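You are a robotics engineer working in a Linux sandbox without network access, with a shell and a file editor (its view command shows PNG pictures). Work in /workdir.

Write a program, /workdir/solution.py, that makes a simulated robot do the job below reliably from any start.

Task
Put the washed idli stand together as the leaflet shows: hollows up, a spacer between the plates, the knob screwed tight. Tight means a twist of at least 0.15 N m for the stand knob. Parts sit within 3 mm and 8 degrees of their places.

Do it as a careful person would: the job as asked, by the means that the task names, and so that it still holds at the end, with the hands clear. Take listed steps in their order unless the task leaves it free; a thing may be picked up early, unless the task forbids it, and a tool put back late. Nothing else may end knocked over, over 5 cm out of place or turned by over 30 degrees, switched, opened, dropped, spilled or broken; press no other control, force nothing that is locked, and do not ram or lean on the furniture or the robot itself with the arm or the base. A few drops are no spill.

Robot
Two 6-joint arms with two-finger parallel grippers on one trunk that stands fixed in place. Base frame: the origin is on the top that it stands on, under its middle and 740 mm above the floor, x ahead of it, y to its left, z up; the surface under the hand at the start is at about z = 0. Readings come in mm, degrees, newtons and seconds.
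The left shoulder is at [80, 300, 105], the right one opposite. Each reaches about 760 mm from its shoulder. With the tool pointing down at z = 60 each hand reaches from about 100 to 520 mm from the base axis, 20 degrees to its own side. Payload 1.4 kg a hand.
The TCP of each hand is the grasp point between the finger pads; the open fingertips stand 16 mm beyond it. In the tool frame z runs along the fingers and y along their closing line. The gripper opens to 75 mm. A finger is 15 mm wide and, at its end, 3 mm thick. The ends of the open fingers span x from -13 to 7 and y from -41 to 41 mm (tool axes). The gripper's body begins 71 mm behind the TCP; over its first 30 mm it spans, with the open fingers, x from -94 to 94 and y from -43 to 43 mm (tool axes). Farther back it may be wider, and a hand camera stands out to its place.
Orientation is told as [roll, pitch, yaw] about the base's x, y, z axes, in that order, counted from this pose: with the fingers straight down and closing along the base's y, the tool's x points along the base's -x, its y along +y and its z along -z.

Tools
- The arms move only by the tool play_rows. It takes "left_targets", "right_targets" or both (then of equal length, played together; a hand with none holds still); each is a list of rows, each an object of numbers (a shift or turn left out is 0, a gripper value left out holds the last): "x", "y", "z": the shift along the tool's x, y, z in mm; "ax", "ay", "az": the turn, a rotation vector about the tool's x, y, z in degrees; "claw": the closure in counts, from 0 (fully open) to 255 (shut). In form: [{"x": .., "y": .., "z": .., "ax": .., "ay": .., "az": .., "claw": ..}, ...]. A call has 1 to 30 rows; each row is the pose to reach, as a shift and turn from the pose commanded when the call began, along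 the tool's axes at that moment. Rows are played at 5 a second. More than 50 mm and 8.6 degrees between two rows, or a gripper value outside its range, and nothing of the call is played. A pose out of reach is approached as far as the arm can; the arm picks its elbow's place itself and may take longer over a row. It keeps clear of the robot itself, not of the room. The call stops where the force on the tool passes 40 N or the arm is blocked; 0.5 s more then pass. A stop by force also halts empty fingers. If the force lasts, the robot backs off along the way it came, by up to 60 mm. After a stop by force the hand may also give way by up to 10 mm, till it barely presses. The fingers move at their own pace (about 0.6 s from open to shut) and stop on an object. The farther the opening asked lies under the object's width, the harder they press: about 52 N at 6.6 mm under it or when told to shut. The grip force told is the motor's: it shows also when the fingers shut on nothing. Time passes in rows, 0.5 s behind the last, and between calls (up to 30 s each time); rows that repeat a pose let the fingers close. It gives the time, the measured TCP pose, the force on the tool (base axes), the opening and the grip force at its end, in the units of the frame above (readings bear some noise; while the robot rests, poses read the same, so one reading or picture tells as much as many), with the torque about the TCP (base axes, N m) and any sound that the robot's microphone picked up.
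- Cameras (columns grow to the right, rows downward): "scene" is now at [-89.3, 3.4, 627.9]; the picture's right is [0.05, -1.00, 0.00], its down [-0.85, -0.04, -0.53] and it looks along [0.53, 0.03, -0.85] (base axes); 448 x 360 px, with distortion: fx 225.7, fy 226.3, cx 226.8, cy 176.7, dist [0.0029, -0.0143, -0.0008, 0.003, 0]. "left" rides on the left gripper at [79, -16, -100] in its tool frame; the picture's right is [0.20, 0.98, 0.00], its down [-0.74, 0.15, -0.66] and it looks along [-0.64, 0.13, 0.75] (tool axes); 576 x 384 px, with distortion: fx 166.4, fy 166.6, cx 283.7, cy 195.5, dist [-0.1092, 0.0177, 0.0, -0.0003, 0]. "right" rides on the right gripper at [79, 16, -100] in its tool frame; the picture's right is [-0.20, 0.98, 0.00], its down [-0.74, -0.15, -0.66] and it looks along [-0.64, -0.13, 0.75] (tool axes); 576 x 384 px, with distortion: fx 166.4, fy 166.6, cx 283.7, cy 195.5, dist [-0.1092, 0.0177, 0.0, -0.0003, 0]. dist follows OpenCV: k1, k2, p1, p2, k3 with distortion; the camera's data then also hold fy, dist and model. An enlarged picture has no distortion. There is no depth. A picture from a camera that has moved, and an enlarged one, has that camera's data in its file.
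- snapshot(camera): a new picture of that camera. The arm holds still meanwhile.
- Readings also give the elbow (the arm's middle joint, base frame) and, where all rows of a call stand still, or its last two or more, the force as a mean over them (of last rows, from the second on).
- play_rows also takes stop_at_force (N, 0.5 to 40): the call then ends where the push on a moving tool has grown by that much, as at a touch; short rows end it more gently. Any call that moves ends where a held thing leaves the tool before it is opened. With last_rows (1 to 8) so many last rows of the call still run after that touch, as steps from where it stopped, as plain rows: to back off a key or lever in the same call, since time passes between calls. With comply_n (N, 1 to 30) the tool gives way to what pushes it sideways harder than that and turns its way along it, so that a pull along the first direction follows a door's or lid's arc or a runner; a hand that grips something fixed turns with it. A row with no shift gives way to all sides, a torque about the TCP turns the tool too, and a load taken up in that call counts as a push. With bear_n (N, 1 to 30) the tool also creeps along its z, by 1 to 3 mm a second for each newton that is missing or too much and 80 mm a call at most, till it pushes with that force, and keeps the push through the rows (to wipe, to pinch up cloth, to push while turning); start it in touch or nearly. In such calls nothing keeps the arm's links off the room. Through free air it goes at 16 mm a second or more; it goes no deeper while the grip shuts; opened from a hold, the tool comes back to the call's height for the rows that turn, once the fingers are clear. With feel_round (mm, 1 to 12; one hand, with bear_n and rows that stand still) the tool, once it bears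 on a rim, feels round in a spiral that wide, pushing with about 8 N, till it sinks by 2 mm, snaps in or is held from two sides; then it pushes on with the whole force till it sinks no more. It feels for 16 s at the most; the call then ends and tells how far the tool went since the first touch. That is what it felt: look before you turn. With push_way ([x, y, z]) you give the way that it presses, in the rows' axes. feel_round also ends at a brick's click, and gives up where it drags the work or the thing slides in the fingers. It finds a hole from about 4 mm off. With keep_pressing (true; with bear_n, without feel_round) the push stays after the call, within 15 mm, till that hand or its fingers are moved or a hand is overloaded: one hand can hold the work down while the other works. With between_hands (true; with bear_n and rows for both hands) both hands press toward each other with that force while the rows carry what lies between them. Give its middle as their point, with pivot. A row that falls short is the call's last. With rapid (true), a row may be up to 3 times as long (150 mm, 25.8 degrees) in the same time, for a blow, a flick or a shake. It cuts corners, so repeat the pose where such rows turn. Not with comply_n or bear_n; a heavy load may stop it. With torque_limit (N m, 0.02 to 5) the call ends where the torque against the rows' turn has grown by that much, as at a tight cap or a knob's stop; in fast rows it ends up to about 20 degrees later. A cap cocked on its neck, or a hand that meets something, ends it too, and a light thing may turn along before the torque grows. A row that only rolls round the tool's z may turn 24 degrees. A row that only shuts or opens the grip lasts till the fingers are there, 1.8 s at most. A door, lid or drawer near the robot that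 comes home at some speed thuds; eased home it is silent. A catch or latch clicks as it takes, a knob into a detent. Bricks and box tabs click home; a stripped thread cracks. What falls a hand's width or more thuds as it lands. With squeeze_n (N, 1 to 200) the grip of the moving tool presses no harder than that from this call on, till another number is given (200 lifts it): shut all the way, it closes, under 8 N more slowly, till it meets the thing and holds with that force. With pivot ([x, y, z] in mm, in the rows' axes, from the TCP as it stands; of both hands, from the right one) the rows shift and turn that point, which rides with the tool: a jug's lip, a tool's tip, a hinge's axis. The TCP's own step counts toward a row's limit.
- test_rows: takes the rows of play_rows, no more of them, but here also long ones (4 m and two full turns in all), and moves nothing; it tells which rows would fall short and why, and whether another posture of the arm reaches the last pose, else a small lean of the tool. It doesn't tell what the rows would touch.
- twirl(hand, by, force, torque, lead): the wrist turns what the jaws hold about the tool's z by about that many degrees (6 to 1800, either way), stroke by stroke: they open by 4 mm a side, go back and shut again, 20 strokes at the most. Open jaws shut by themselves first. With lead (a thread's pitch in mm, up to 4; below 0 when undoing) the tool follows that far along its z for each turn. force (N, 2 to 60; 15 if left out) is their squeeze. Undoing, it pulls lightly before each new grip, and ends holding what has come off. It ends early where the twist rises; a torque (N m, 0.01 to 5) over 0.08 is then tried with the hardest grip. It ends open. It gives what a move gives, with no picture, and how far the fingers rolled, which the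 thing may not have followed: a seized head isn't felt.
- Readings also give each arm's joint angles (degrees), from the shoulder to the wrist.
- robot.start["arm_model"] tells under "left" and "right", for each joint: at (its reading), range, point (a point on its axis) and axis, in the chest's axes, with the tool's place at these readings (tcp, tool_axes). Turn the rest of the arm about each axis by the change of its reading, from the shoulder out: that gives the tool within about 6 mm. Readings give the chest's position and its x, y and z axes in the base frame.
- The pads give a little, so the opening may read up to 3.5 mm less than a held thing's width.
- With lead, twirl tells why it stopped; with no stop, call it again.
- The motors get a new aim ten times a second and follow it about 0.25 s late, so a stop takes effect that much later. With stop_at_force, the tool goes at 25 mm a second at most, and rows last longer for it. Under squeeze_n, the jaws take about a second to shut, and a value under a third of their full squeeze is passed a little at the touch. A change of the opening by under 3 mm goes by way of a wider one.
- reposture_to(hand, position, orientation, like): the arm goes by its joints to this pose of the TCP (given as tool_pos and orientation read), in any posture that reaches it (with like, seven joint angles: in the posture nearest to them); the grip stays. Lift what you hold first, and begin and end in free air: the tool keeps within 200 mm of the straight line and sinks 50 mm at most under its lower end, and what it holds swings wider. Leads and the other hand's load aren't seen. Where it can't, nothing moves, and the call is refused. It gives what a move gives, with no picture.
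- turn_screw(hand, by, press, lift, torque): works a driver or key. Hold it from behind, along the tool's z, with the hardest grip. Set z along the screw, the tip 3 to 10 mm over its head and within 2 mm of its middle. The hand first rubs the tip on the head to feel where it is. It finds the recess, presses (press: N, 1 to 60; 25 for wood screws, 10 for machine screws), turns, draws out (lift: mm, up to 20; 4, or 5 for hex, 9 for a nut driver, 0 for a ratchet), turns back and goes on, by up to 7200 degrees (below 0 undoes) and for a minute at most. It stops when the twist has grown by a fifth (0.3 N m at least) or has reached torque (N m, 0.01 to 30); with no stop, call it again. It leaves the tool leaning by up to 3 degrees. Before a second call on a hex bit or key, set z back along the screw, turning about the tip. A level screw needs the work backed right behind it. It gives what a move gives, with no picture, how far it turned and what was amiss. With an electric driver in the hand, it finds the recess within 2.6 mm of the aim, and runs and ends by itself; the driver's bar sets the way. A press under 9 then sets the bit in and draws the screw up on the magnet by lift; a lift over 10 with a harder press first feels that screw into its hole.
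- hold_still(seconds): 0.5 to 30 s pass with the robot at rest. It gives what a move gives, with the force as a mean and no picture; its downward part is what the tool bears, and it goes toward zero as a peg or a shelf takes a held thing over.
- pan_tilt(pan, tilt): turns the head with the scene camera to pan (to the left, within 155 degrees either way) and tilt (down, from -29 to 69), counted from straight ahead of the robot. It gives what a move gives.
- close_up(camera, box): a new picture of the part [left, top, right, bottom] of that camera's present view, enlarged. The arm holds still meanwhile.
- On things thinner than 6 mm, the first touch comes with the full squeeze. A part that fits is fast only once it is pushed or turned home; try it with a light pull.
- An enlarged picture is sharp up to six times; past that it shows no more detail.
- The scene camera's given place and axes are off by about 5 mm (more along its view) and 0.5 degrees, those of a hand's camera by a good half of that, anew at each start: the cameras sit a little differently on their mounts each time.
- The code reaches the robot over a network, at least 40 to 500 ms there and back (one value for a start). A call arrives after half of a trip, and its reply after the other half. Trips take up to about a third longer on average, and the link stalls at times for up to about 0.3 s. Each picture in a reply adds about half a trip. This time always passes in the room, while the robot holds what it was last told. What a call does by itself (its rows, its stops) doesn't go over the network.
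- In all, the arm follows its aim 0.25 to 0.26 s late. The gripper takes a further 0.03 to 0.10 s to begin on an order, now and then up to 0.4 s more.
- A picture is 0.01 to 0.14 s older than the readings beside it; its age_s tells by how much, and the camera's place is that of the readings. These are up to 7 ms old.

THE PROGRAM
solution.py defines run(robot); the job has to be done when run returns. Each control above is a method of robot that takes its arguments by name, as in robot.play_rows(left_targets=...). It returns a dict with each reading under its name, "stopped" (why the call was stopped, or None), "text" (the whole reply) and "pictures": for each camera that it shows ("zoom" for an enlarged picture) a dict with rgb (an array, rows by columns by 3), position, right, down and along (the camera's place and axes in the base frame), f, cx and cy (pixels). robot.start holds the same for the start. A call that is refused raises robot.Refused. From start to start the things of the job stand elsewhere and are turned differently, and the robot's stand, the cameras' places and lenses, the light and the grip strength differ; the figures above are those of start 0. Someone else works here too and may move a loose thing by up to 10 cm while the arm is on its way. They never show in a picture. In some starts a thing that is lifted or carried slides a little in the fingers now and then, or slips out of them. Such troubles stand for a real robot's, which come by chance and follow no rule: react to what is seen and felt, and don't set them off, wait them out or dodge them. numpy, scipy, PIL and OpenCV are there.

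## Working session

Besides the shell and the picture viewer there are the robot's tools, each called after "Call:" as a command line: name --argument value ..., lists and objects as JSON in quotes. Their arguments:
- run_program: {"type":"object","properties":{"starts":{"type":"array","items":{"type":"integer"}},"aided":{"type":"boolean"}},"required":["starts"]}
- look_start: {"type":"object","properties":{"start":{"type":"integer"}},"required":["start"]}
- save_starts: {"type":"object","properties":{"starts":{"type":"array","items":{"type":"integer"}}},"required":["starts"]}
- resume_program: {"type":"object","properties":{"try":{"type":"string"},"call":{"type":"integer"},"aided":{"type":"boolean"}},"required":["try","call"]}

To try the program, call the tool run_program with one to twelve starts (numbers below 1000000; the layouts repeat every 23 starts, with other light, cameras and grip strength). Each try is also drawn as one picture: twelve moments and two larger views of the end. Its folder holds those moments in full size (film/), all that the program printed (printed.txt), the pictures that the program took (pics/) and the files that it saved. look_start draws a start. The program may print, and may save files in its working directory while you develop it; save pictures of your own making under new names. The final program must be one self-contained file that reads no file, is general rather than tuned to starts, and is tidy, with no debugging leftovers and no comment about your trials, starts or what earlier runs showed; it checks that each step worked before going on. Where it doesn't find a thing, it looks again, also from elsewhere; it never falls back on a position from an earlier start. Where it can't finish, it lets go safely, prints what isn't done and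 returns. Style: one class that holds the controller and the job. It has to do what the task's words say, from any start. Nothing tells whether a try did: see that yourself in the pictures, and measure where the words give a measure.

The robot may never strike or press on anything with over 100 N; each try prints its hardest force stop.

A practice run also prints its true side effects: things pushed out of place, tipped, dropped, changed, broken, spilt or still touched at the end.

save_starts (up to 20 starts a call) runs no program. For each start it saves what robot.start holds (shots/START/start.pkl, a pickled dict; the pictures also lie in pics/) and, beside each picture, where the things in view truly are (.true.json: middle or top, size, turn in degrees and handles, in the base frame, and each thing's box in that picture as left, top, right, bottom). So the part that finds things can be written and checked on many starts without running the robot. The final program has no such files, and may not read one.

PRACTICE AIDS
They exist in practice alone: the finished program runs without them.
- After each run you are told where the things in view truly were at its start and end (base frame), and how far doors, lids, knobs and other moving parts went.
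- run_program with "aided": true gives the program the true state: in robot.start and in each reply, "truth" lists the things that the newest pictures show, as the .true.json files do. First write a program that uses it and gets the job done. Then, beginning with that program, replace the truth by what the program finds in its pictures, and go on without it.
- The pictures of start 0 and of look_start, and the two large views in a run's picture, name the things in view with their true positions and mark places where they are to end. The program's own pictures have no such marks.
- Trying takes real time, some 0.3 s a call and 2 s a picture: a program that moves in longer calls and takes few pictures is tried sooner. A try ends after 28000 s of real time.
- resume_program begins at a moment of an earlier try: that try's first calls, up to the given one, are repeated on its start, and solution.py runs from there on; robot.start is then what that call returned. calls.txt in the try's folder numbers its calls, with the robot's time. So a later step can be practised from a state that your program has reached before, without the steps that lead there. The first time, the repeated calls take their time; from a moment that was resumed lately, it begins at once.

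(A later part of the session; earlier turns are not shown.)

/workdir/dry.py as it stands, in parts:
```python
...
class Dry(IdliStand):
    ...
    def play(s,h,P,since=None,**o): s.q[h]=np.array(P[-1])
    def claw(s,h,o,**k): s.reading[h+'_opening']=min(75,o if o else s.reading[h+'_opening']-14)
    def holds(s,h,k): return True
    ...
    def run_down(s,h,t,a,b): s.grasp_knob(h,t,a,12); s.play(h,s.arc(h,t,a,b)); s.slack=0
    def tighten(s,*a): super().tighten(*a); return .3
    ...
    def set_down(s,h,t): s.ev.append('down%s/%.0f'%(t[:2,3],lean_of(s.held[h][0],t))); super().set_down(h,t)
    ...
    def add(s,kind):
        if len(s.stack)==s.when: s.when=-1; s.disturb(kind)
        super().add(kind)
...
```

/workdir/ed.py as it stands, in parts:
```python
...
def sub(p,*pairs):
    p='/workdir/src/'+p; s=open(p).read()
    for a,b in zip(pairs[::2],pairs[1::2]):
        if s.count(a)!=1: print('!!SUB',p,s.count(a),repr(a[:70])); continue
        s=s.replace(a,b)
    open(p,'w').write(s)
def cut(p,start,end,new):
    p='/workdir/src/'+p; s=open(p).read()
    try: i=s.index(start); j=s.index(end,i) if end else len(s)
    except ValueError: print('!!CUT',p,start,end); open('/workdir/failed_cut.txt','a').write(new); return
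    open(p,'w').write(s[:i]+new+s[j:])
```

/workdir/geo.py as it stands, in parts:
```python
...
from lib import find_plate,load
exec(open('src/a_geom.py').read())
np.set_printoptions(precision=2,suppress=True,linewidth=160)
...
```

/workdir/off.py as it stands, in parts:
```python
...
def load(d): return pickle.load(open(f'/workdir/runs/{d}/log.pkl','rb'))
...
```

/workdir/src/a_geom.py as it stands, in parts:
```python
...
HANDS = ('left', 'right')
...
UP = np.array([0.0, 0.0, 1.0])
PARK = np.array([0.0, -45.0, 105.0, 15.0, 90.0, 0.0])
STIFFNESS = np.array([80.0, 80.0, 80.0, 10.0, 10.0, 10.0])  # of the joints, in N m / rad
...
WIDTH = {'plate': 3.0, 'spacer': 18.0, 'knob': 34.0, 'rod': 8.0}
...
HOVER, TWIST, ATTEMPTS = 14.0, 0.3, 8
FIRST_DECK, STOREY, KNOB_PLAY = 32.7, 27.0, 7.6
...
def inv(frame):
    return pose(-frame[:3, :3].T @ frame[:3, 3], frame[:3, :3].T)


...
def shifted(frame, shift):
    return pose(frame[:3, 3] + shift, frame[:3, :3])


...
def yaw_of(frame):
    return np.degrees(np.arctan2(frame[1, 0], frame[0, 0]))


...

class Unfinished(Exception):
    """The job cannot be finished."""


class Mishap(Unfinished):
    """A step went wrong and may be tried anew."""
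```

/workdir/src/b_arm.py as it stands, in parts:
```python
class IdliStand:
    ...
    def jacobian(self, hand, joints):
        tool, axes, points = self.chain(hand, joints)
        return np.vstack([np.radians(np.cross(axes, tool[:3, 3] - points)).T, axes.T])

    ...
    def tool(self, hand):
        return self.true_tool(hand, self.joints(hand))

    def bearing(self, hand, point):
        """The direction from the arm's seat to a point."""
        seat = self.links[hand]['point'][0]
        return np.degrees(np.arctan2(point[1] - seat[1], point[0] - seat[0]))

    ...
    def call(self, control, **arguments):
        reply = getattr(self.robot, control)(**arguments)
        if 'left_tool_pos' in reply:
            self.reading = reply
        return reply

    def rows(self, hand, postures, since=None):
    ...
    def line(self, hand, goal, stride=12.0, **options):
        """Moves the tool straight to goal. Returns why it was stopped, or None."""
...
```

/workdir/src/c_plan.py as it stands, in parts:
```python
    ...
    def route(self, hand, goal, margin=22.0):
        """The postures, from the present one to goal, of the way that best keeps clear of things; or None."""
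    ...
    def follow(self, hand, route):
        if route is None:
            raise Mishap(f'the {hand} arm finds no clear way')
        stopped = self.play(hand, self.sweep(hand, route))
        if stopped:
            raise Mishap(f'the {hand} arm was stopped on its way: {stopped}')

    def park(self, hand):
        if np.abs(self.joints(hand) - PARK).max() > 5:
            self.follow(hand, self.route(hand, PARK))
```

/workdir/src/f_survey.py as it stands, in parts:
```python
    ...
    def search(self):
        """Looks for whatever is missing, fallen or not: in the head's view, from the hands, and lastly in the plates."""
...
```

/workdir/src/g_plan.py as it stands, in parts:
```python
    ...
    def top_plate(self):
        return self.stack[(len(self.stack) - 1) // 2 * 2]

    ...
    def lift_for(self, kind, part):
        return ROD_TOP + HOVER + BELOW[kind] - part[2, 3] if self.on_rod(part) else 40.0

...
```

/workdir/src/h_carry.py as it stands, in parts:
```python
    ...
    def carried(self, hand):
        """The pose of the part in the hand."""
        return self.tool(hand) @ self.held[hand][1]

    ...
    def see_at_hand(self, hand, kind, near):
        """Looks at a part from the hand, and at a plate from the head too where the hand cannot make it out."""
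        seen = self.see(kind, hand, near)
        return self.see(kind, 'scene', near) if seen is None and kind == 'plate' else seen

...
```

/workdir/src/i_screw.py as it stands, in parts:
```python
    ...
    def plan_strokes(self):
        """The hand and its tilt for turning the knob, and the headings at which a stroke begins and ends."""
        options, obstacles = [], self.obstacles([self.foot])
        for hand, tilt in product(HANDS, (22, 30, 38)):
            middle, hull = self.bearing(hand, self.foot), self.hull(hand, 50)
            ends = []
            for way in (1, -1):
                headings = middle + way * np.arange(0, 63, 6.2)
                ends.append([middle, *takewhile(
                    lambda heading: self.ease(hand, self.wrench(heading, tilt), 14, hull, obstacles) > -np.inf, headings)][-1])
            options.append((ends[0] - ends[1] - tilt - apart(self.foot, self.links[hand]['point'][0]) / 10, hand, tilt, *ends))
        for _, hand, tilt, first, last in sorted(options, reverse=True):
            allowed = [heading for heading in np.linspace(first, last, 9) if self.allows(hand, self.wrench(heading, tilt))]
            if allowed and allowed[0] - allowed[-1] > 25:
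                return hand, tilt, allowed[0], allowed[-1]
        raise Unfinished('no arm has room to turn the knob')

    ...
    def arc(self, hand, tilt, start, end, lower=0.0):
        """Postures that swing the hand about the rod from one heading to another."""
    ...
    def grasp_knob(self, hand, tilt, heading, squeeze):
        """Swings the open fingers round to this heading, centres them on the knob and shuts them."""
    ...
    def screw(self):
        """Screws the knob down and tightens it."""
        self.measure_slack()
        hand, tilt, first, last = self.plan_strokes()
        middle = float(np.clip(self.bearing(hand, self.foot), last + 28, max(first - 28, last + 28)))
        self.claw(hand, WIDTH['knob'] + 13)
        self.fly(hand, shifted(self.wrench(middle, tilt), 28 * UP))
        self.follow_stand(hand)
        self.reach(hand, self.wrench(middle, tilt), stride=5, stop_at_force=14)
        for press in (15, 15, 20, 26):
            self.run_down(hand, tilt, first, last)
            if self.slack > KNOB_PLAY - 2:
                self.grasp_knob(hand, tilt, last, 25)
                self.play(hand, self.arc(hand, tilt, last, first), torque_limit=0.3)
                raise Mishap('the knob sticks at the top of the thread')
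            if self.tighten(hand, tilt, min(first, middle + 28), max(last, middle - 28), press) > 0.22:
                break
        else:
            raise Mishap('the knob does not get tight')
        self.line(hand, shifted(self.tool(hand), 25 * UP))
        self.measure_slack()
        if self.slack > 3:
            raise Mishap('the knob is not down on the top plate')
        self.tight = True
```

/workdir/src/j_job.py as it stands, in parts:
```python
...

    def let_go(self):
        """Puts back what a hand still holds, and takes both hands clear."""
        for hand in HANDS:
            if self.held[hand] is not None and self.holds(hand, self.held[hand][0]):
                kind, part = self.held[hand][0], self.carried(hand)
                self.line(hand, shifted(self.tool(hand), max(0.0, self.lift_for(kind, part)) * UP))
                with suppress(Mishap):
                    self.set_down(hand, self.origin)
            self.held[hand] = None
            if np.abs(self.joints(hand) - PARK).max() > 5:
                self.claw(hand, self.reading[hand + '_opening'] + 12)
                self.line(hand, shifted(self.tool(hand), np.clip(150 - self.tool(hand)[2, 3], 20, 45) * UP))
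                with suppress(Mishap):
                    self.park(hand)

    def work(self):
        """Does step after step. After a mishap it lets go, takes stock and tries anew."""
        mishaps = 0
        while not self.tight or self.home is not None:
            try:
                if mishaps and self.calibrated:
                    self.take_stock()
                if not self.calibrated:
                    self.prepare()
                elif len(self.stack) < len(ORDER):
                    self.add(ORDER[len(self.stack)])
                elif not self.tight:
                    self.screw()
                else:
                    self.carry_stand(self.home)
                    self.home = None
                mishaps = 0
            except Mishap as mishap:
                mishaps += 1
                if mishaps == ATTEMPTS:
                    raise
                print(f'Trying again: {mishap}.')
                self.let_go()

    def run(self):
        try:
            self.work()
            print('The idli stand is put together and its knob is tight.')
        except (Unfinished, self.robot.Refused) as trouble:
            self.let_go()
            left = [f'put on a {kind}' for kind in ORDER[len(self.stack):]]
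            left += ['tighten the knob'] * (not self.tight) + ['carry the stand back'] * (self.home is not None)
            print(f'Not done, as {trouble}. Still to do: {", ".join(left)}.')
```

Call:
resume_program --try "026_start67" --call 649 --aided true

```text
start 67: the program ran to its end; ended at 1274 s after 265 calls; force stops 0; side effects: none; picture: runs/027_start67/film.png
truly, at the start (base frame, mm): idli stand foot middle [447.0, -85.0, 65.0], turned -176.0 degrees; idli plate middle [278.0, 281.0, 16.0], turned -80.0 degrees; spacer sleeve middle [407.0, 124.0, 12.0], turned 126.0 degrees; idli plate middle [290.0, -265.0, 16.0], turned -70.0 degrees; spacer sleeve middle [249.0, -513.0, 12.0], turned 167.0 degrees; idli plate middle [416.0, 418.0, 16.0], turned -40.0 degrees; spacer sleeve middle [228.0, 388.0, 16.0], turned 46.0 degrees; idli plate middle [450.0, -375.0, 16.0], turned -30.0 degrees; stand knob middle [474.0, -230.0, 24.0], turned -90.0 degrees; light green tray middle [370.0, -320.0, 6.0], turned -90.0 degrees; green tray middle [347.0, 350.0, 6.0], turned -80.0 degrees; leaflet middle [645.0, 0.0, 133.0], turned -90.0 degrees
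truly, at the end (base frame, mm): idli stand foot middle [444.0, -86.0, 65.0], turned 165.0 degrees; idli plate middle [445.0, -86.0, 85.0], turned -149.0 degrees; spacer sleeve middle [444.0, -86.0, 72.0], turned 83.0 degrees; idli plate middle [445.0, -86.0, 31.0], turned -58.0 degrees; idli plate middle [444.0, -86.0, 112.0], turned -104.0 degrees; idli plate middle [444.0, -86.0, 58.0], turned -13.0 degrees; stand knob middle [444.0, -86.0, 133.0], turned -91.0 degrees; leaflet middle [645.0, 0.0, 133.0], turned -90.0 degrees; light green tray middle [370.0, -320.0, 6.0], turned -90.0 degrees
[447.0, -85.0]
   h 15.4 T 0.37 [-1.0, -1.2, 20.4] rel 67 fo 0.1 0 [447.0, -85.0]
   h 9.0 T 0.46 [1.2, 0.2, 20.2] rel 61 fo 0.3 0 [447.0, -85.0]
   h 1.8 T 0.44 [-1.1, -1.8, 19.9] rel 58 fo 4.8 0 [446.0, -84.0]
  open rel 59 0.08 169.0 [447.0, -85.0]
stroke 1.68 57.68 24 T0 0.02 (-132.0, 169.0, 0, [447.0, -85.0])
  pressed [0.1, 0.5, 23.3] -0.03 (-132.0, 169.0, 0, [447.0, -85.0])
   h 7.0 T -0.26 [0.4, 2.1, 22.6] rel 64 fo 0.2 0 [447.0, -85.0]
   h 13.5 T -0.21 [0.8, 1.9, 21.0] rel 70 fo 0.1 0 [447.0, -85.0]
   h 20.7 T -0.20 [0.4, 2.2, 22.5] rel 77 fo 0.1 0 [447.0, -85.0]
   h 28.0 T -0.18 [-0.4, -0.1, 22.1] rel 84 fo 0.1 0 [447.0, -85.0]
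   h 35.1 T -0.16 [-0.9, 0.9, 18.7] rel 92 fo 0.1 0 [447.0, -85.0]
   h 41.9 T -0.14 [-0.5, 0.3, 20.5] rel 98 fo 0.0 0 [447.0, -85.0]
   h 49.3 T -0.07 [-1.2, 0.2, 21.2] rel 106 fo 0.0 0 [447.0, -85.0]
   h 56.2 T -0.01 [-1.0, -1.3, 20.1] rel 113 fo 0.0 0 [447.0, -85.0]
  open rel 113 -0.05 169.0 [447.0, -85.0]
stroke 67.68 -8.32 30 T0 0.01 (-78.0, 169.0, 0, [447.0, -85.0])
  pressed [0.7, 1.1, 27.7] -0.02 (-78.0, 169.0, 0, [447.0, -85.0])
   h 61.6 T 0.06 [-0.2, 0.4, 27.0] rel 107 fo 0.0 0 [447.0, -85.0]
   h 54.8 T 0.07 [0.3, 0.3, 27.0] rel 100 fo 0.1 0 [447.0, -85.0]
   h 48.1 T 0.07 [1.5, 0.4, 26.9] rel 94 fo 0.0 0 [447.0, -85.0]
   h 41.9 T 0.13 [0.1, 0.5, 26.4] rel 87 fo 0.1 0 [447.0, -85.0]
   h 35.4 T 0.31 [3.3, 0.7, 28.2] rel 81 fo 0.1 0 [447.0, -85.0]
   h 28.7 T 0.46 [-0.7, -1.3, 25.5] rel 74 fo 0.1 0 [447.0, -85.0]
   h 22.4 T 0.55 [-0.6, -3.3, 25.7] rel 68 fo 0.2 0 [447.0, -85.0]
   h 15.8 T 0.42 [0.0, -0.7, 25.1] rel 61 fo 0.1 0 [447.0, -85.0]
   h 9.2 T 0.40 [-0.5, -1.1, 25.6] rel 56 fo 1.1 0 [446.0, -85.0]
   h 2.2 T 0.59 [0.2, -2.0, 25.2] rel 54 fo 5.2 0 [445.0, -84.0]
  open rel 54 0.05 162.0 [445.0, -85.0]
stroke 1.68 57.68 24 T0 0.02 (-144.0, 162.0, 0, [445.0, -85.0])
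  pressed [0.4, -0.2, 19.4] 0.06 (-144.0, 162.0, 0, [445.0, -85.0])
   h 6.0 T -0.35 [-0.3, 0.2, 21.1] rel 56 fo 2.3 0 [445.0, -85.0]
   h 12.8 T -0.33 [0.1, 1.9, 20.9] rel 61 fo 1.5 0 [444.0, -86.0]
   h 20.2 T -0.37 [-0.1, 1.3, 21.3] rel 68 fo 0.1 0 [444.0, -86.0]
   h 27.6 T -0.21 [0.5, 0.7, 20.4] rel 76 fo 0.1 0 [444.0, -86.0]
   h 34.7 T -0.16 [-0.1, 0.6, 19.8] rel 82 fo 0.1 0 [444.0, -86.0]
   h 41.9 T -0.12 [-1.0, 1.6, 19.8] rel 90 fo 0.1 0 [444.0, -86.0]
   h 49.3 T 0.00 [-1.1, 0.0, 18.9] rel 97 fo 0.0 0 [444.0, -86.0]
   h 56.2 T -0.05 [-2.1, -0.2, 19.0] rel 104 fo 0.0 0 [444.0, -86.0]
  open rel 104 -0.06 165.0 [444.0, -86.0]
```

```bash
cd /workdir && cat runs/027_start67/printed.txt | head -50
```

```text
stroke 67.68 -8.32 15 T0 -0.05 (-72.0, -177.0, 0, [447.0, -86.0])
  pressed [1.2, 0.5, 16.3] 0.05 (-72.0, -177.0, 0, [447.0, -86.0])
   h 61.9 T 0.10 [1.8, 0.4, 15.7] rel 99 fo 0.0 0 [447.0, -86.0]
   h 55.6 T 0.13 [-0.3, -0.2, 15.1] rel 93 fo 0.1 0 [447.0, -86.0]
   h 48.6 T 0.07 [0.0, -0.8, 14.8] rel 86 fo 0.0 0 [447.0, -86.0]
   h 42.0 T 0.26 [-0.9, -1.6, 13.0] rel 79 fo 0.0 0 [447.0, -86.0]
   h 36.0 T 0.26 [-0.6, 0.8, 15.2] rel 73 fo 0.2 0 [447.0, -86.0]
   h 29.0 T 0.29 [-1.9, -1.5, 14.6] rel 68 fo 2.3 0 [446.0, -85.0]
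   h 22.0 T 0.29 [-0.9, -1.2, 13.6] rel 65 fo 4.1 0 [446.0, -85.0]
  open rel 65 0.03 176.0 [447.0, -85.0]
stroke 1.68 57.68 24 T0 -0.02 (-119.0, 176.0, 0, [447.0, -85.0])
  pressed [-1.5, -1.5, 19.3] 0.07 (-119.0, 176.0, 0, [447.0, -85.0])
   h 6.2 T -0.24 [0.1, 1.7, 22.5] rel 69 fo 0.0 0 [447.0, -85.0]
   h 13.0 T -0.21 [0.8, 1.9, 21.7] rel 76 fo 0.1 0 [447.0, -85.0]
   h 20.6 T -0.16 [0.9, 0.6, 21.6] rel 83 fo 0.1 0 [447.0, -85.0]
   h 27.9 T -0.12 [-0.3, 0.6, 22.1] rel 91 fo 0.1 0 [447.0, -85.0]
   h 34.8 T -0.05 [-0.2, -0.1, 19.7] rel 98 fo 0.0 0 [447.0, -85.0]
   h 41.6 T -0.09 [-1.7, -1.0, 21.1] rel 105 fo 0.1 0 [447.0, -85.0]
   h 49.0 T -0.07 [0.0, -0.5, 20.0] rel 112 fo 0.0 0 [447.0, -85.0]
   h 56.1 T -0.07 [0.6, -0.5, 19.5] rel 119 fo 0.0 0 [447.0, -85.0]
  open rel 120 -0.04 176.0 [447.0, -85.0]
stroke 67.68 -8.32 24 T0 0.01 (-64.0, 176.0, 0, [447.0, -85.0])
  pressed [-0.1, -0.8, 22.7] 0.08 (-64.0, 176.0, 0, [447.0, -85.0])
   h 61.2 T 0.06 [-0.1, -0.4, 19.9] rel 113 fo 0.0 0 [447.0, -85.0]
   h 54.8 T 0.07 [0.6, -0.4, 21.2] rel 107 fo 0.0 0 [447.0, -85.0]
   h 48.4 T 0.10 [0.9, 0.0, 20.6] rel 100 fo 0.0 0 [447.0, -85.0]
   h 41.2 T 0.10 [0.9, 1.6, 22.0] rel 93 fo 0.1 0 [447.0, -85.0]
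   h 34.6 T 0.10 [-1.4, -0.5, 20.3] rel 87 fo 0.1 0 [447.0, -85.0]
   h 28.3 T 0.18 [0.3, -0.1, 21.5] rel 80 fo 0.1 0 [447.0, -85.0]
   h 21.4 T 0.10 [0.2, 0.2, 20.7] rel 73 fo 0.1 0 [447.0, -85.0]
   h 15.4 T 0.37 [-1.0, -1.2, 20.4] rel 67 fo 0.1 0 [447.0, -85.0]
   h 9.0 T 0.46 [1.2, 0.2, 20.2] rel 61 fo 0.3 0 [447.0, -85.0]
   h 1.8 T 0.44 [-1.1, -1.8, 19.9] rel 58 fo 4.8 0 [446.0, -84.0]
  open rel 59 0.08 169.0 [447.0, -85.0]
stroke 1.68 57.68 24 T0 0.02 (-132.0, 169.0, 0, [447.0, -85.0])
  pressed [0.1, 0.5, 23.3] -0.03 (-132.0, 169.0, 0, [447.0, -85.0])
   h 7.0 T -0.26 [0.4, 2.1, 22.6] rel 64 fo 0.2 0 [447.0, -85.0]
   h 13.5 T -0.21 [0.8, 1.9, 21.0] rel 70 fo 0.1 0 [447.0, -85.0]
   h 20.7 T -0.20 [0.4, 2.2, 22.5] rel 77 fo 0.1 0 [447.0, -85.0]
   h 28.0 T -0.18 [-0.4, -0.1, 22.1] rel 84 fo 0.1 0 [447.0, -85.0]
   h 35.1 T -0.16 [-0.9, 0.9, 18.7] rel 92 fo 0.1 0 [447.0, -85.0]
   h 41.9 T -0.14 [-0.5, 0.3, 20.5] rel 98 fo 0.0 0 [447.0, -85.0]
   h 49.3 T -0.07 [-1.2, 0.2, 21.2] rel 106 fo 0.0 0 [447.0, -85.0]
   h 56.2 T -0.01 [-1.0, -1.3, 20.1] rel 113 fo 0.0 0 [447.0, -85.0]
  open rel 113 -0.05 169.0 [447.0, -85.0]
stroke 67.68 -8.32 30 T0 0.01 (-78.0, 169.0, 0, [447.0, -85.0])
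  pressed [0.7, 1.1, 27.7] -0.02 (-78.0, 169.0, 0, [447.0, -85.0])
   h 61.6 T 0.06 [-0.2, 0.4, 27.0] rel 107 fo 0.0 0 [447.0, -85.0]
   h 54.8 T 0.07 [0.3, 0.3, 27.0] rel 100 fo 0.1 0 [447.0, -85.0]
   h 48.1 T 0.07 [1.5, 0.4, 26.9] rel 94 fo 0.0 0 [447.0, -85.0]
```

```bash
cd /workdir
for d in runs/020_start*/ runs/024_start*/ runs/026_start*/; do python3 - $d <<'EOF'
import sys,re
d=sys.argv[1]
L=open(d+'notes.txt').read().split('\n')
out=[];mode=None;tot=0
for l in L:
    if re.search(r's run_down',l): mode='R'; out.append('|R')
    if re.search(r's tighten',l): mode='T'; out.append('|T')
    m=re.search(r'knob slack (\S+) turned (\S+)',l)
    if m and float(m[2])>0.9: out.append('%s(%s)'%(m[2],m[1])); tot+=float(m[2])
    if 'STOP' in l and mode=='R': out.append('stop')
print(d[5:-1],'%.0f'%tot,' '.join(out))
EOF
done
```

```text
020_start55 0 
020_start56 6 |R stop 2.0(0.0) |T 3.6(0.0)
020_start57 0 
020_start58 3 |R stop 3.3(0.0) |T
020_start59 8 |R stop 1.0(0.0) |T 6.8(0.0)
020_start60 6 |R stop 6.2(0.0) |T
020_start61 3 |R stop 2.6(0.0) |T
020_start62 0 |R stop |T
020_start63 0 |R stop |T
020_start64 0 
020_start65 3 |R stop |T 3.2(0.1)
020_start66 0 
024_start55 0 
024_start57 1 |R stop 1.1(0.3) |T
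024_start64 2 |R stop 2.0(0.2) |T
024_start66 7 |R stop 1.5(0.3) |T 1.1(0.1) 4.4(0.1)
024_start68 7 |R stop 4.1(0.3) |T 3.0(0.1)
024_start69 5 |R 2.6(5.0) stop 2.1(0.3) |T
024_start70 0 
024_start71 6 |R stop 5.9(0.3) |T
024_start72 2 |R stop 2.4(0.3) |T
024_start73 0 |R stop |T
024_start74 3 |R stop 2.2(0.3) |T 1.2(0.1)
024_start77 7 |R stop 6.8(0.3) |T
026_start67 31 |R stop |T 4.3(0.1) |R 1.0(0.1) stop |T 3.3(0.1) 5.2(0.1) |R stop 3.0(0.1) |T 2.2(0.1) 5.4(0.1) |R stop 2.0(0.1) |T 5.0(0.1)
026_start75 5 |R stop 1.1(0.3) |T 3.9(0.1)
026_start76 1 |R stop 1.4(0.3) |T
026_start78 0 |R stop |T
026_start79 24 |R stop |T 4.5(0.1) |R 1.1(0.1) stop 1.7(0.1) |T 3.9(0.1) 4.2(0.1) |R stop 9.1(0.1) |T
026_start80 3 |R stop 2.9(0.3) |T
026_start81 3 |R stop 1.7(0.3) |T 1.7(0.1)
026_start82 10 |R 2.2(2.9) stop 1.6(0.3) |T 6.7(0.1)
026_start83 10 |R stop 2.8(0.0) |T 1.2(0.0) 6.0(0.0)
026_start84 3 |R stop 3.2(0.3) |T
026_start85 5 |R stop 2.4(0.0) |T 2.8(0.0)
026_start93 2 |R stop 2.1(0.3) |T
```

```bash
cd /workdir && cat ed.py && cat dry.py | head -70 && cat par.sh; python3 -m pyflakes --version; python3 -m pycodestyle --version; awk 'length>120{c++} END{print c}' src/[a-z]_*.py; python3 - <<'EOF'
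import json,glob
s=set()
for f in glob.glob('shots/*/pics/*.true.json'):
    for t in json.load(open(f))['things']:
        if t.get('tilt',0): s.add((f.split('/')[1],t['name'],t['tilt']))
print(sorted(s))
EOF
```

```text
"""edit helpers: sub(file, old, new, ...) and cut(file, start, end, new); failures are reported, not raised"""
def sub(p,*pairs):
    p='/workdir/src/'+p; s=open(p).read()
    for a,b in zip(pairs[::2],pairs[1::2]):
        if s.count(a)!=1: print('!!SUB',p,s.count(a),repr(a[:70])); continue
        s=s.replace(a,b)
    open(p,'w').write(s)
def cut(p,start,end,new):
    p='/workdir/src/'+p; s=open(p).read()
    try: i=s.index(start); j=s.index(end,i) if end else len(s)
    except ValueError: print('!!CUT',p,start,end); open('/workdir/failed_cut.txt','a').write(new); return
    open(p,'w').write(s[:i]+new+s[j:])
"""kinematic dry run of the whole job on the stored layouts, with noise and a moved thing"""
from lay import *
import traceback
R={'plate':80,'spacer':9,'knob':17}
class Dry(IdliStand):
    q=None
    def joints(s,h,told=None): return s.q[h].copy()
    def told_tool(s,h): return super().told_tool(h) if s.q is None else s.chain(h,s.q[h])[0]
    def play(s,h,P,since=None,**o): s.q[h]=np.array(P[-1])
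    def claw(s,h,o,**k): s.reading[h+'_opening']=min(75,o if o else s.reading[h+'_opening']-14)
    def holds(s,h,k): return True
    def see(s,kind,cam,near,held=False,surer=0): return near.copy()
    def see_plate(s,c,near,reach=0): return near
    def look(s,*a): return None
    def find_plates(s,*a): return []
    def survey(s):
        for h in HANDS: s.park(h)
    def search(s): pass
    def take_stock(s): s.survey()
    def short_rows(s,h,P): return []
    def allows(s,h,t): return True
    def calibrate(s,h):
        s.count=0; super().calibrate(h); s.error[h]=np.zeros(24); s.ev.append('v%d'%s.count); return True
    def route(s,h,g,margin=22.):
        r=super().route(h,g,margin)
        if r is None: s.ev.append('NOWAY(%s %s -> %s)'%(h[0],s.q[h].round(),g.round()))
        else: s.count=getattr(s,'count',0)+1
        return r
    def knob_slack(s): return s.slack
    def run_down(s,h,t,a,b): s.grasp_knob(h,t,a,12); s.play(h,s.arc(h,t,a,b)); s.slack=0
    def tighten(s,*a): super().tighten(*a); return .3
    def shift(s,kind,*a): s.ev.append('SHIFT '+kind); super().shift(kind,*a)
    def set_down(s,h,t): s.ev.append('down%s/%.0f'%(t[:2,3],lean_of(s.held[h][0],t))); super().set_down(h,t)
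    def carry_stand(s,p): s.ev.append('CARRY%s'%(p-s.foot)[:2].round()); super().carry_stand(p)
    def pick(s,h,kind,part,g): s.ev.append(kind[0]+h[0].upper()); super().pick(h,kind,part,g)
    def add(s,kind):
        if len(s.stack)==s.when: s.when=-1; s.disturb(kind)
        super().add(kind)
    def disturb(s,kind):
        rng=s.rng; what='stand' if rng.random()<.3 else kind; part=min(s.loose[kind],key=lambda p:apart(p[:3,3],s.foot))
        for _ in range(200):
            a=rng.uniform(0,7); d=rng.uniform(50,100)*np.array([np.cos(a),np.sin(a),0])
            p,r,ob=(s.foot+d,80 if s.stack else 60,s.obstacles([s.foot])) if what=='stand' else (part[:3,3]+d,R[kind],s.obstacles([part]))
            if (np.linalg.norm(ob[:,:2]-p[:2],axis=1)-ob[:,2]).min()<r+5 or any(apply(inv(b),p*[1,1,0])[0]>-r-25 and abs(apply(inv(b),p)[1])<w/2+r for b,w in s.bounds): continue
            if what=='stand' and any(s.floor(p+m) for m in ring(42,count=12)): continue
            break
        else: return
        if what=='stand':
            s.foot=p; s.stack=[shifted(f,d) for f in s.stack]
        else: s.loose[kind]=[q for q in s.loose[kind] if q is not part]+[shifted(part,d)]
        s.ev.append('<%s to %s>'%(what,p[:2].round()))
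def trial(seed,calib_only=False):
    n=seed%23; D=LAY[n]; rng=np.random.default_rng(seed)
    class Rb: start=dict(D['start']); Refused=KeyError
    s=Dry(Rb); s.q={h:PARK.copy() for h in HANDS}; s.ev=[]; s.rng=rng; s.when=rng.integers(8) if seed>=23 else -1
    off=np.r_[rng.normal(0,5,2),0]*(seed>=23)
    s.view=dict(D['view'],colour=D['view']['colour'].astype(np.float32)); s.bounds=[(shifted(b,off),w) for b,w in D['bounds']]; s.foot=D['foot']+off; s.loose={k:[shifted(p,off) for p in v] for k,v in D['loose'].items()}
    out=''; t0=time.time()
    try:
        s.prepare() if calib_only else s.work()
    except Unfinished as e: out='FAIL %s'%e
    except Exception: out='CRASH '+traceback.format_exc()
    print(seed,'L%d'%n,*s.ev[:30],out,'%.0fs'%(time.time()-t0),flush=True)
if __name__=='__main__':
    for seed in eval(sys.argv[1]): trial(seed,len(sys.argv)>2)
#!/bin/sh
# par.sh script lo hi [arg]
cd /workdir; export OMP_NUM_THREADS=1
timeout ${T:-560} python3 $1 "range($2,$3,2)" $4 > /tmp/a.txt 2>&1 &
timeout ${T:-560} python3 $1 "range($2+1,$3,2)" $4 > /tmp/b.txt 2>&1; wait; cat /tmp/a.txt /tmp/b.txt
32
[('10', 'idli plate', 4), ('19', 'idli plate', 1), ('22', 'idli plate', 1), ('8', 'idli plate', 4), ('8', 'spacer sleeve', 90)]
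python3.13: No module named pyflakes
python3.13: No module named pycodestyle
```

```bash
cd /workdir && cp -r src src_old4 && cat > p1.py <<'EOF'
from ed import *
cut('i_screw.py','    def tighten(','    def run_down(','''    def tighten(self, hand, tilt, first, last):
        """Twists the knob while pressing the stand onto the counter, until the stand slips round with it.

        Under this press that takes about twice the twist that is asked. The motors tell the twist only roughly, so
        they just back up what is seen. Returns the highest twist that they told, and whether the stand slipped."""
        def pressed(joints, force=PRESS):
            torques = np.degrees(self.jacobian(hand, joints)[2]) / 1000 * -force
            return joints + np.degrees(torques / STIFFNESS)

        self.grasp_knob(hand, tilt, first, 200)
        joints, postures = self.joints(hand), self.arc(hand, tilt, first, last)
        stopped = self.play(hand, [pressed(joints, force) for force in np.linspace(0, PRESS, 7)[1:]])
        twist, slipped, seen = 0.0, False, self.top_plate()
        while postures and seen is not None and not stopped and not slipped and twist < AMPLE_TWIST:
            stopped = self.play(hand, [pressed(postures[0])] * 2, since=pressed(joints))
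            joints, twist = postures.pop(0), max(twist, self.reading[hand + '_torque'][2])
            seen = self.see_at_hand(hand, 'plate', self.top_plate())
            slipped = seen is not None and yaw_of(inv(self.top_plate()) @ seen) < -3
        if not stopped:
            self.play(hand, [pressed(joints, force) for force in np.linspace(PRESS, 0, 5)[1:]], since=pressed(joints))
        self.claw(hand, WIDTH['knob'] + 13)
        return twist, slipped

''')
cut('i_screw.py','        for press in (15, 15, 20, 26):',"        else:\n            raise Mishap('the knob does not get tight')",'''        twist = 0.0
        for _ in range(6):
            if twist < TWIST:
                self.run_down(hand, tilt, first, last)
            if self.slack > KNOB_PLAY - 2:
                self.grasp_knob(hand, tilt, last, 25)
                self.play(hand, self.arc(hand, tilt, last, first), torque_limit=0.3)
                raise Mishap('the knob sticks at the top of the thread')
            twist, slipped = self.tighten(hand, tilt, min(first, middle + 35), max(last, middle - 35))
            if twist > (TWIST if slipped else AMPLE_TWIST):
                break
''')
sub('i_screw.py',"np.clip(self.bearing(hand, self.foot), last + 28, max(first - 28, last + 28))","np.clip(self.bearing(hand, self.foot), last + 35, max(first - 35, last + 35))",
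 "raise Unfinished('no arm has room to turn the knob')","raise Mishap('no arm has room to turn the knob')")
sub('a_geom.py','''class Unfinished(Exception):
    """The job cannot be finished."""


class Mishap(Unfinished):
''','''class Mishap(Exception):
''')
sub('b_arm.py','''        reply = getattr(self.robot, control)(**arguments)
''','''        try:
            reply = getattr(self.robot, control)(**arguments)
        except self.robot.Refused as refusal:
            raise Mishap(f'the robot refused a call: {refusal}') from refusal
''')
cut('j_job.py','    def let_go(','    def work(','''    def put_back(self, hand):
        """Sets what the hand still holds down where it was taken from."""
        kind, part = self.held[hand][0], self.carried(hand)
        if self.holds(hand, kind):
            self.line(hand, shifted(self.tool(hand), max(0.0, self.lift_for(kind, part)) * UP))
            self.set_down(hand, self.origin)

    def let_go(self):
        """Empties both hands and takes them clear."""
        for hand in HANDS:
            if self.held[hand] is not None:
                with suppress(Mishap):
                    self.put_back(hand)
            self.held[hand] = None
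            if not self.is_parked(hand):
                with suppress(Mishap):
                    self.claw(hand, self.reading[hand + '_opening'] + 12)
                    self.line(hand, shifted(self.tool(hand), np.clip(150 - self.tool(hand)[2, 3], 20, 45) * UP))
                    self.park(hand)

''')
sub('j_job.py','except (Unfinished, self.robot.Refused) as trouble:','except Exception as trouble:')
sub('c_plan.py','''    def park(self, hand):
        if np.abs(self.joints(hand) - PARK).max() > 5:
            self.follow(hand, self.route(hand, PARK))
''','''    def is_parked(self, hand):
        return np.abs(self.joints(hand) - PARK).max() <= 5

    def park(self, *hands):
        for hand in hands:
            if not self.is_parked(hand):
                self.follow(hand, self.route(hand, PARK))
''')
import re,glob
for f in glob.glob('src/[a-z]_*.py'):
    s=open(f).read()
    t=re.sub(r"( +)for hand in HANDS:\n +self\.park\(hand\)\n(?=\1\S|\n)",r"\1self.park(*HANDS)\n",s)
    if t!=s: print(f); open(f,'w').write(t)
sub('dev.py','except Unfinished as e','except Mishap as e')
EOF
python3 p1.py; sed -i 's/except Unfinished/except Mishap/; s/super().tighten(\*a); return .3/super().tighten(*a); return .3,True/' dry.py; grep -n "Unfinished" src/[a-z]_*.py *.py | grep -v "^exp\|^solution\|^p1" | head; awk 'length>120{print FILENAME":"FNR": "$0}' src/[a-z]_*.py
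```

```text
src/f_survey.py
src/i_screw.py
src/j_job.py
t32.py:37:    except Unfinished as e: print(head,*ev,'FAIL',e,{a:[q[:2,3].round() for q in v] for a,v in s.loose.items()},flush=True)
src/c_plan.py:47:         """The least distance of hand, wrist and elbow from the things, the floor given, the bounds and the other hand."""
src/c_plan.py:80:         """The numbers of the rows at which the robot, which keeps a distance of its own from its body, would fall short."""
src/c_plan.py:103:         for bend, swing in product(((-5, 95, 65), (-20, 105, 45), (5, 80, 45)), (0.0, (start[0] + goal[0]) / 2, goal[0], start[0])):
src/d_plate.py:120:         return joints if self.in_sight(hand, pose(place, axes), point) and self.allows(hand, pose(place, axes)) else None
src/d_plate.py:128:         for index, turn, tilt, lean in ((0, -75, 12, 0), (0, -30, 35, 0), (0, 0, 3, 0), (0, 75, 12, 0), (1, 60, 20, -15),
src/d_plate.py:129:                                         (1, 0, 35, 0), (1, -10, 5, 12), (1, -70, 20, 10), (2, 0, 35, 0), (0, 35, 25, 15)):
src/e_shape.py:15:         """Points on a part's visible edges, in its frame, with their outward normals in the picture and their shades."""
src/e_shape.py:31:             edge, ahead, behind = (np.column_stack([np.interp((marks + more) % way[-1], way, values) for values in source.T])
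src/e_shape.py:37:         rows = np.array([row for piece, outside, own in pieces for row, place in zip(piece, outside) if own is None or all(
src/e_shape.py:38:             body is None or body is own or cv2.pointPolygonTest(body, tuple(place), False) < 0 for _, _, body in pieces)])
src/e_shape.py:61:         scores = np.tanh(self.contrast(picture, blur, places + moves[:, None], normals, shades) / SHARP[kind]).mean(axis=1)
src/e_shape.py:75:             strength = np.maximum(self.contrast(picture, blur, places + offsets[..., None] * normals, normals, shades), 0)
src/f_survey.py:7:         around = np.vstack([ring(radius + 12, height * 1.3) for rings, _, _ in SHAPES[kind] for radius, height in rings])
src/f_survey.py:61:         places = [(part[:3, 3], 30 if other == 'knob' else 22) for other in ('spacer', 'knob') for part in self.loose[other]]
src/f_survey.py:80:             floors = on_plane(view, view['frame'], np.c_[columns, rows][view['grey'][rows, columns] > 0], TRAY_FLOOR / 2)
src/f_survey.py:141:             for turn, tilt in ((0, -15), (0, 5), (50, 0), (-50, 0), (0, 25), (80, 10), (-80, 10), (80, 30), (-80, 30), (0, 40)):
src/f_survey.py:163:         """Looks for whatever is missing, fallen or not: in the head's view, from the hands, and lastly in the plates."""
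src/f_survey.py:190:         others = [(x, side * y, 0.0) for side in (-1, 1) for x, y in ((60, 480), (260, 560), (460, 420), (320, 200), (100, 110))]
src/g_plan.py:105:         """The hand and the grip that are best for taking an upright part to target; the grip is None if none will do."""
src/g_plan.py:125:             if len(floors) == 1 and (kind == 'plate' or np.log(self.patch(point, radius) + 12).std(axis=0).max() < 0.08):
src/g_plan.py:193:         """A place for the stand that leaves a hand room to take the part, or else the place farthest from it; or None."""
src/h_carry.py:91:             if any(apart(seen[:3, 3], self.foot) < 5 for seen in filter(is_found, map(self.see_stand, (hand, 'scene')))):
src/h_carry.py:186:         """Feels whether the next spacer, which hardly shows against a plate, is on the rod; if so it counts as placed."""
src/i_screw.py:7:         return pose(self.foot + ((knob if len(self.stack) == len(ORDER) else ROD_TOP - 5.5) - lower) * UP - axes @ PAD, axes)
src/i_screw.py:18:                     lambda heading: self.ease(hand, self.wrench(heading, tilt), 14, hull, obstacles) > -np.inf, headings)][-1])
src/i_screw.py:19:             options.append((ends[0] - ends[1] - tilt - apart(self.foot, self.links[hand]['point'][0]) / 10, hand, tilt, *ends))
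src/i_screw.py:21:             allowed = [heading for heading in np.linspace(first, last, 9) if self.allows(hand, self.wrench(heading, tilt))]
src/i_screw.py:38:             postures.append(self.solve(hand, self.wrench(start + (end - start) * part, tilt, lower * part), postures[-1], -1))
src/j_job.py:27:             if not fitted or any(now is None or np.abs(gap(now, plate)).max() > 2 for now, plate in zip(seen, self.loose['plate'])):
src/j_job.py:45:                     hand, grip = self.choose(kind, part, self.seat(kind), staggered=kind == 'plate' and bool(self.stack))
src/j_job.py:61:                 shut_in = apart(part[:3, 3], self.foot) < 200 and is_upright(kind, part) and not self.within_reach(kind, part)
```

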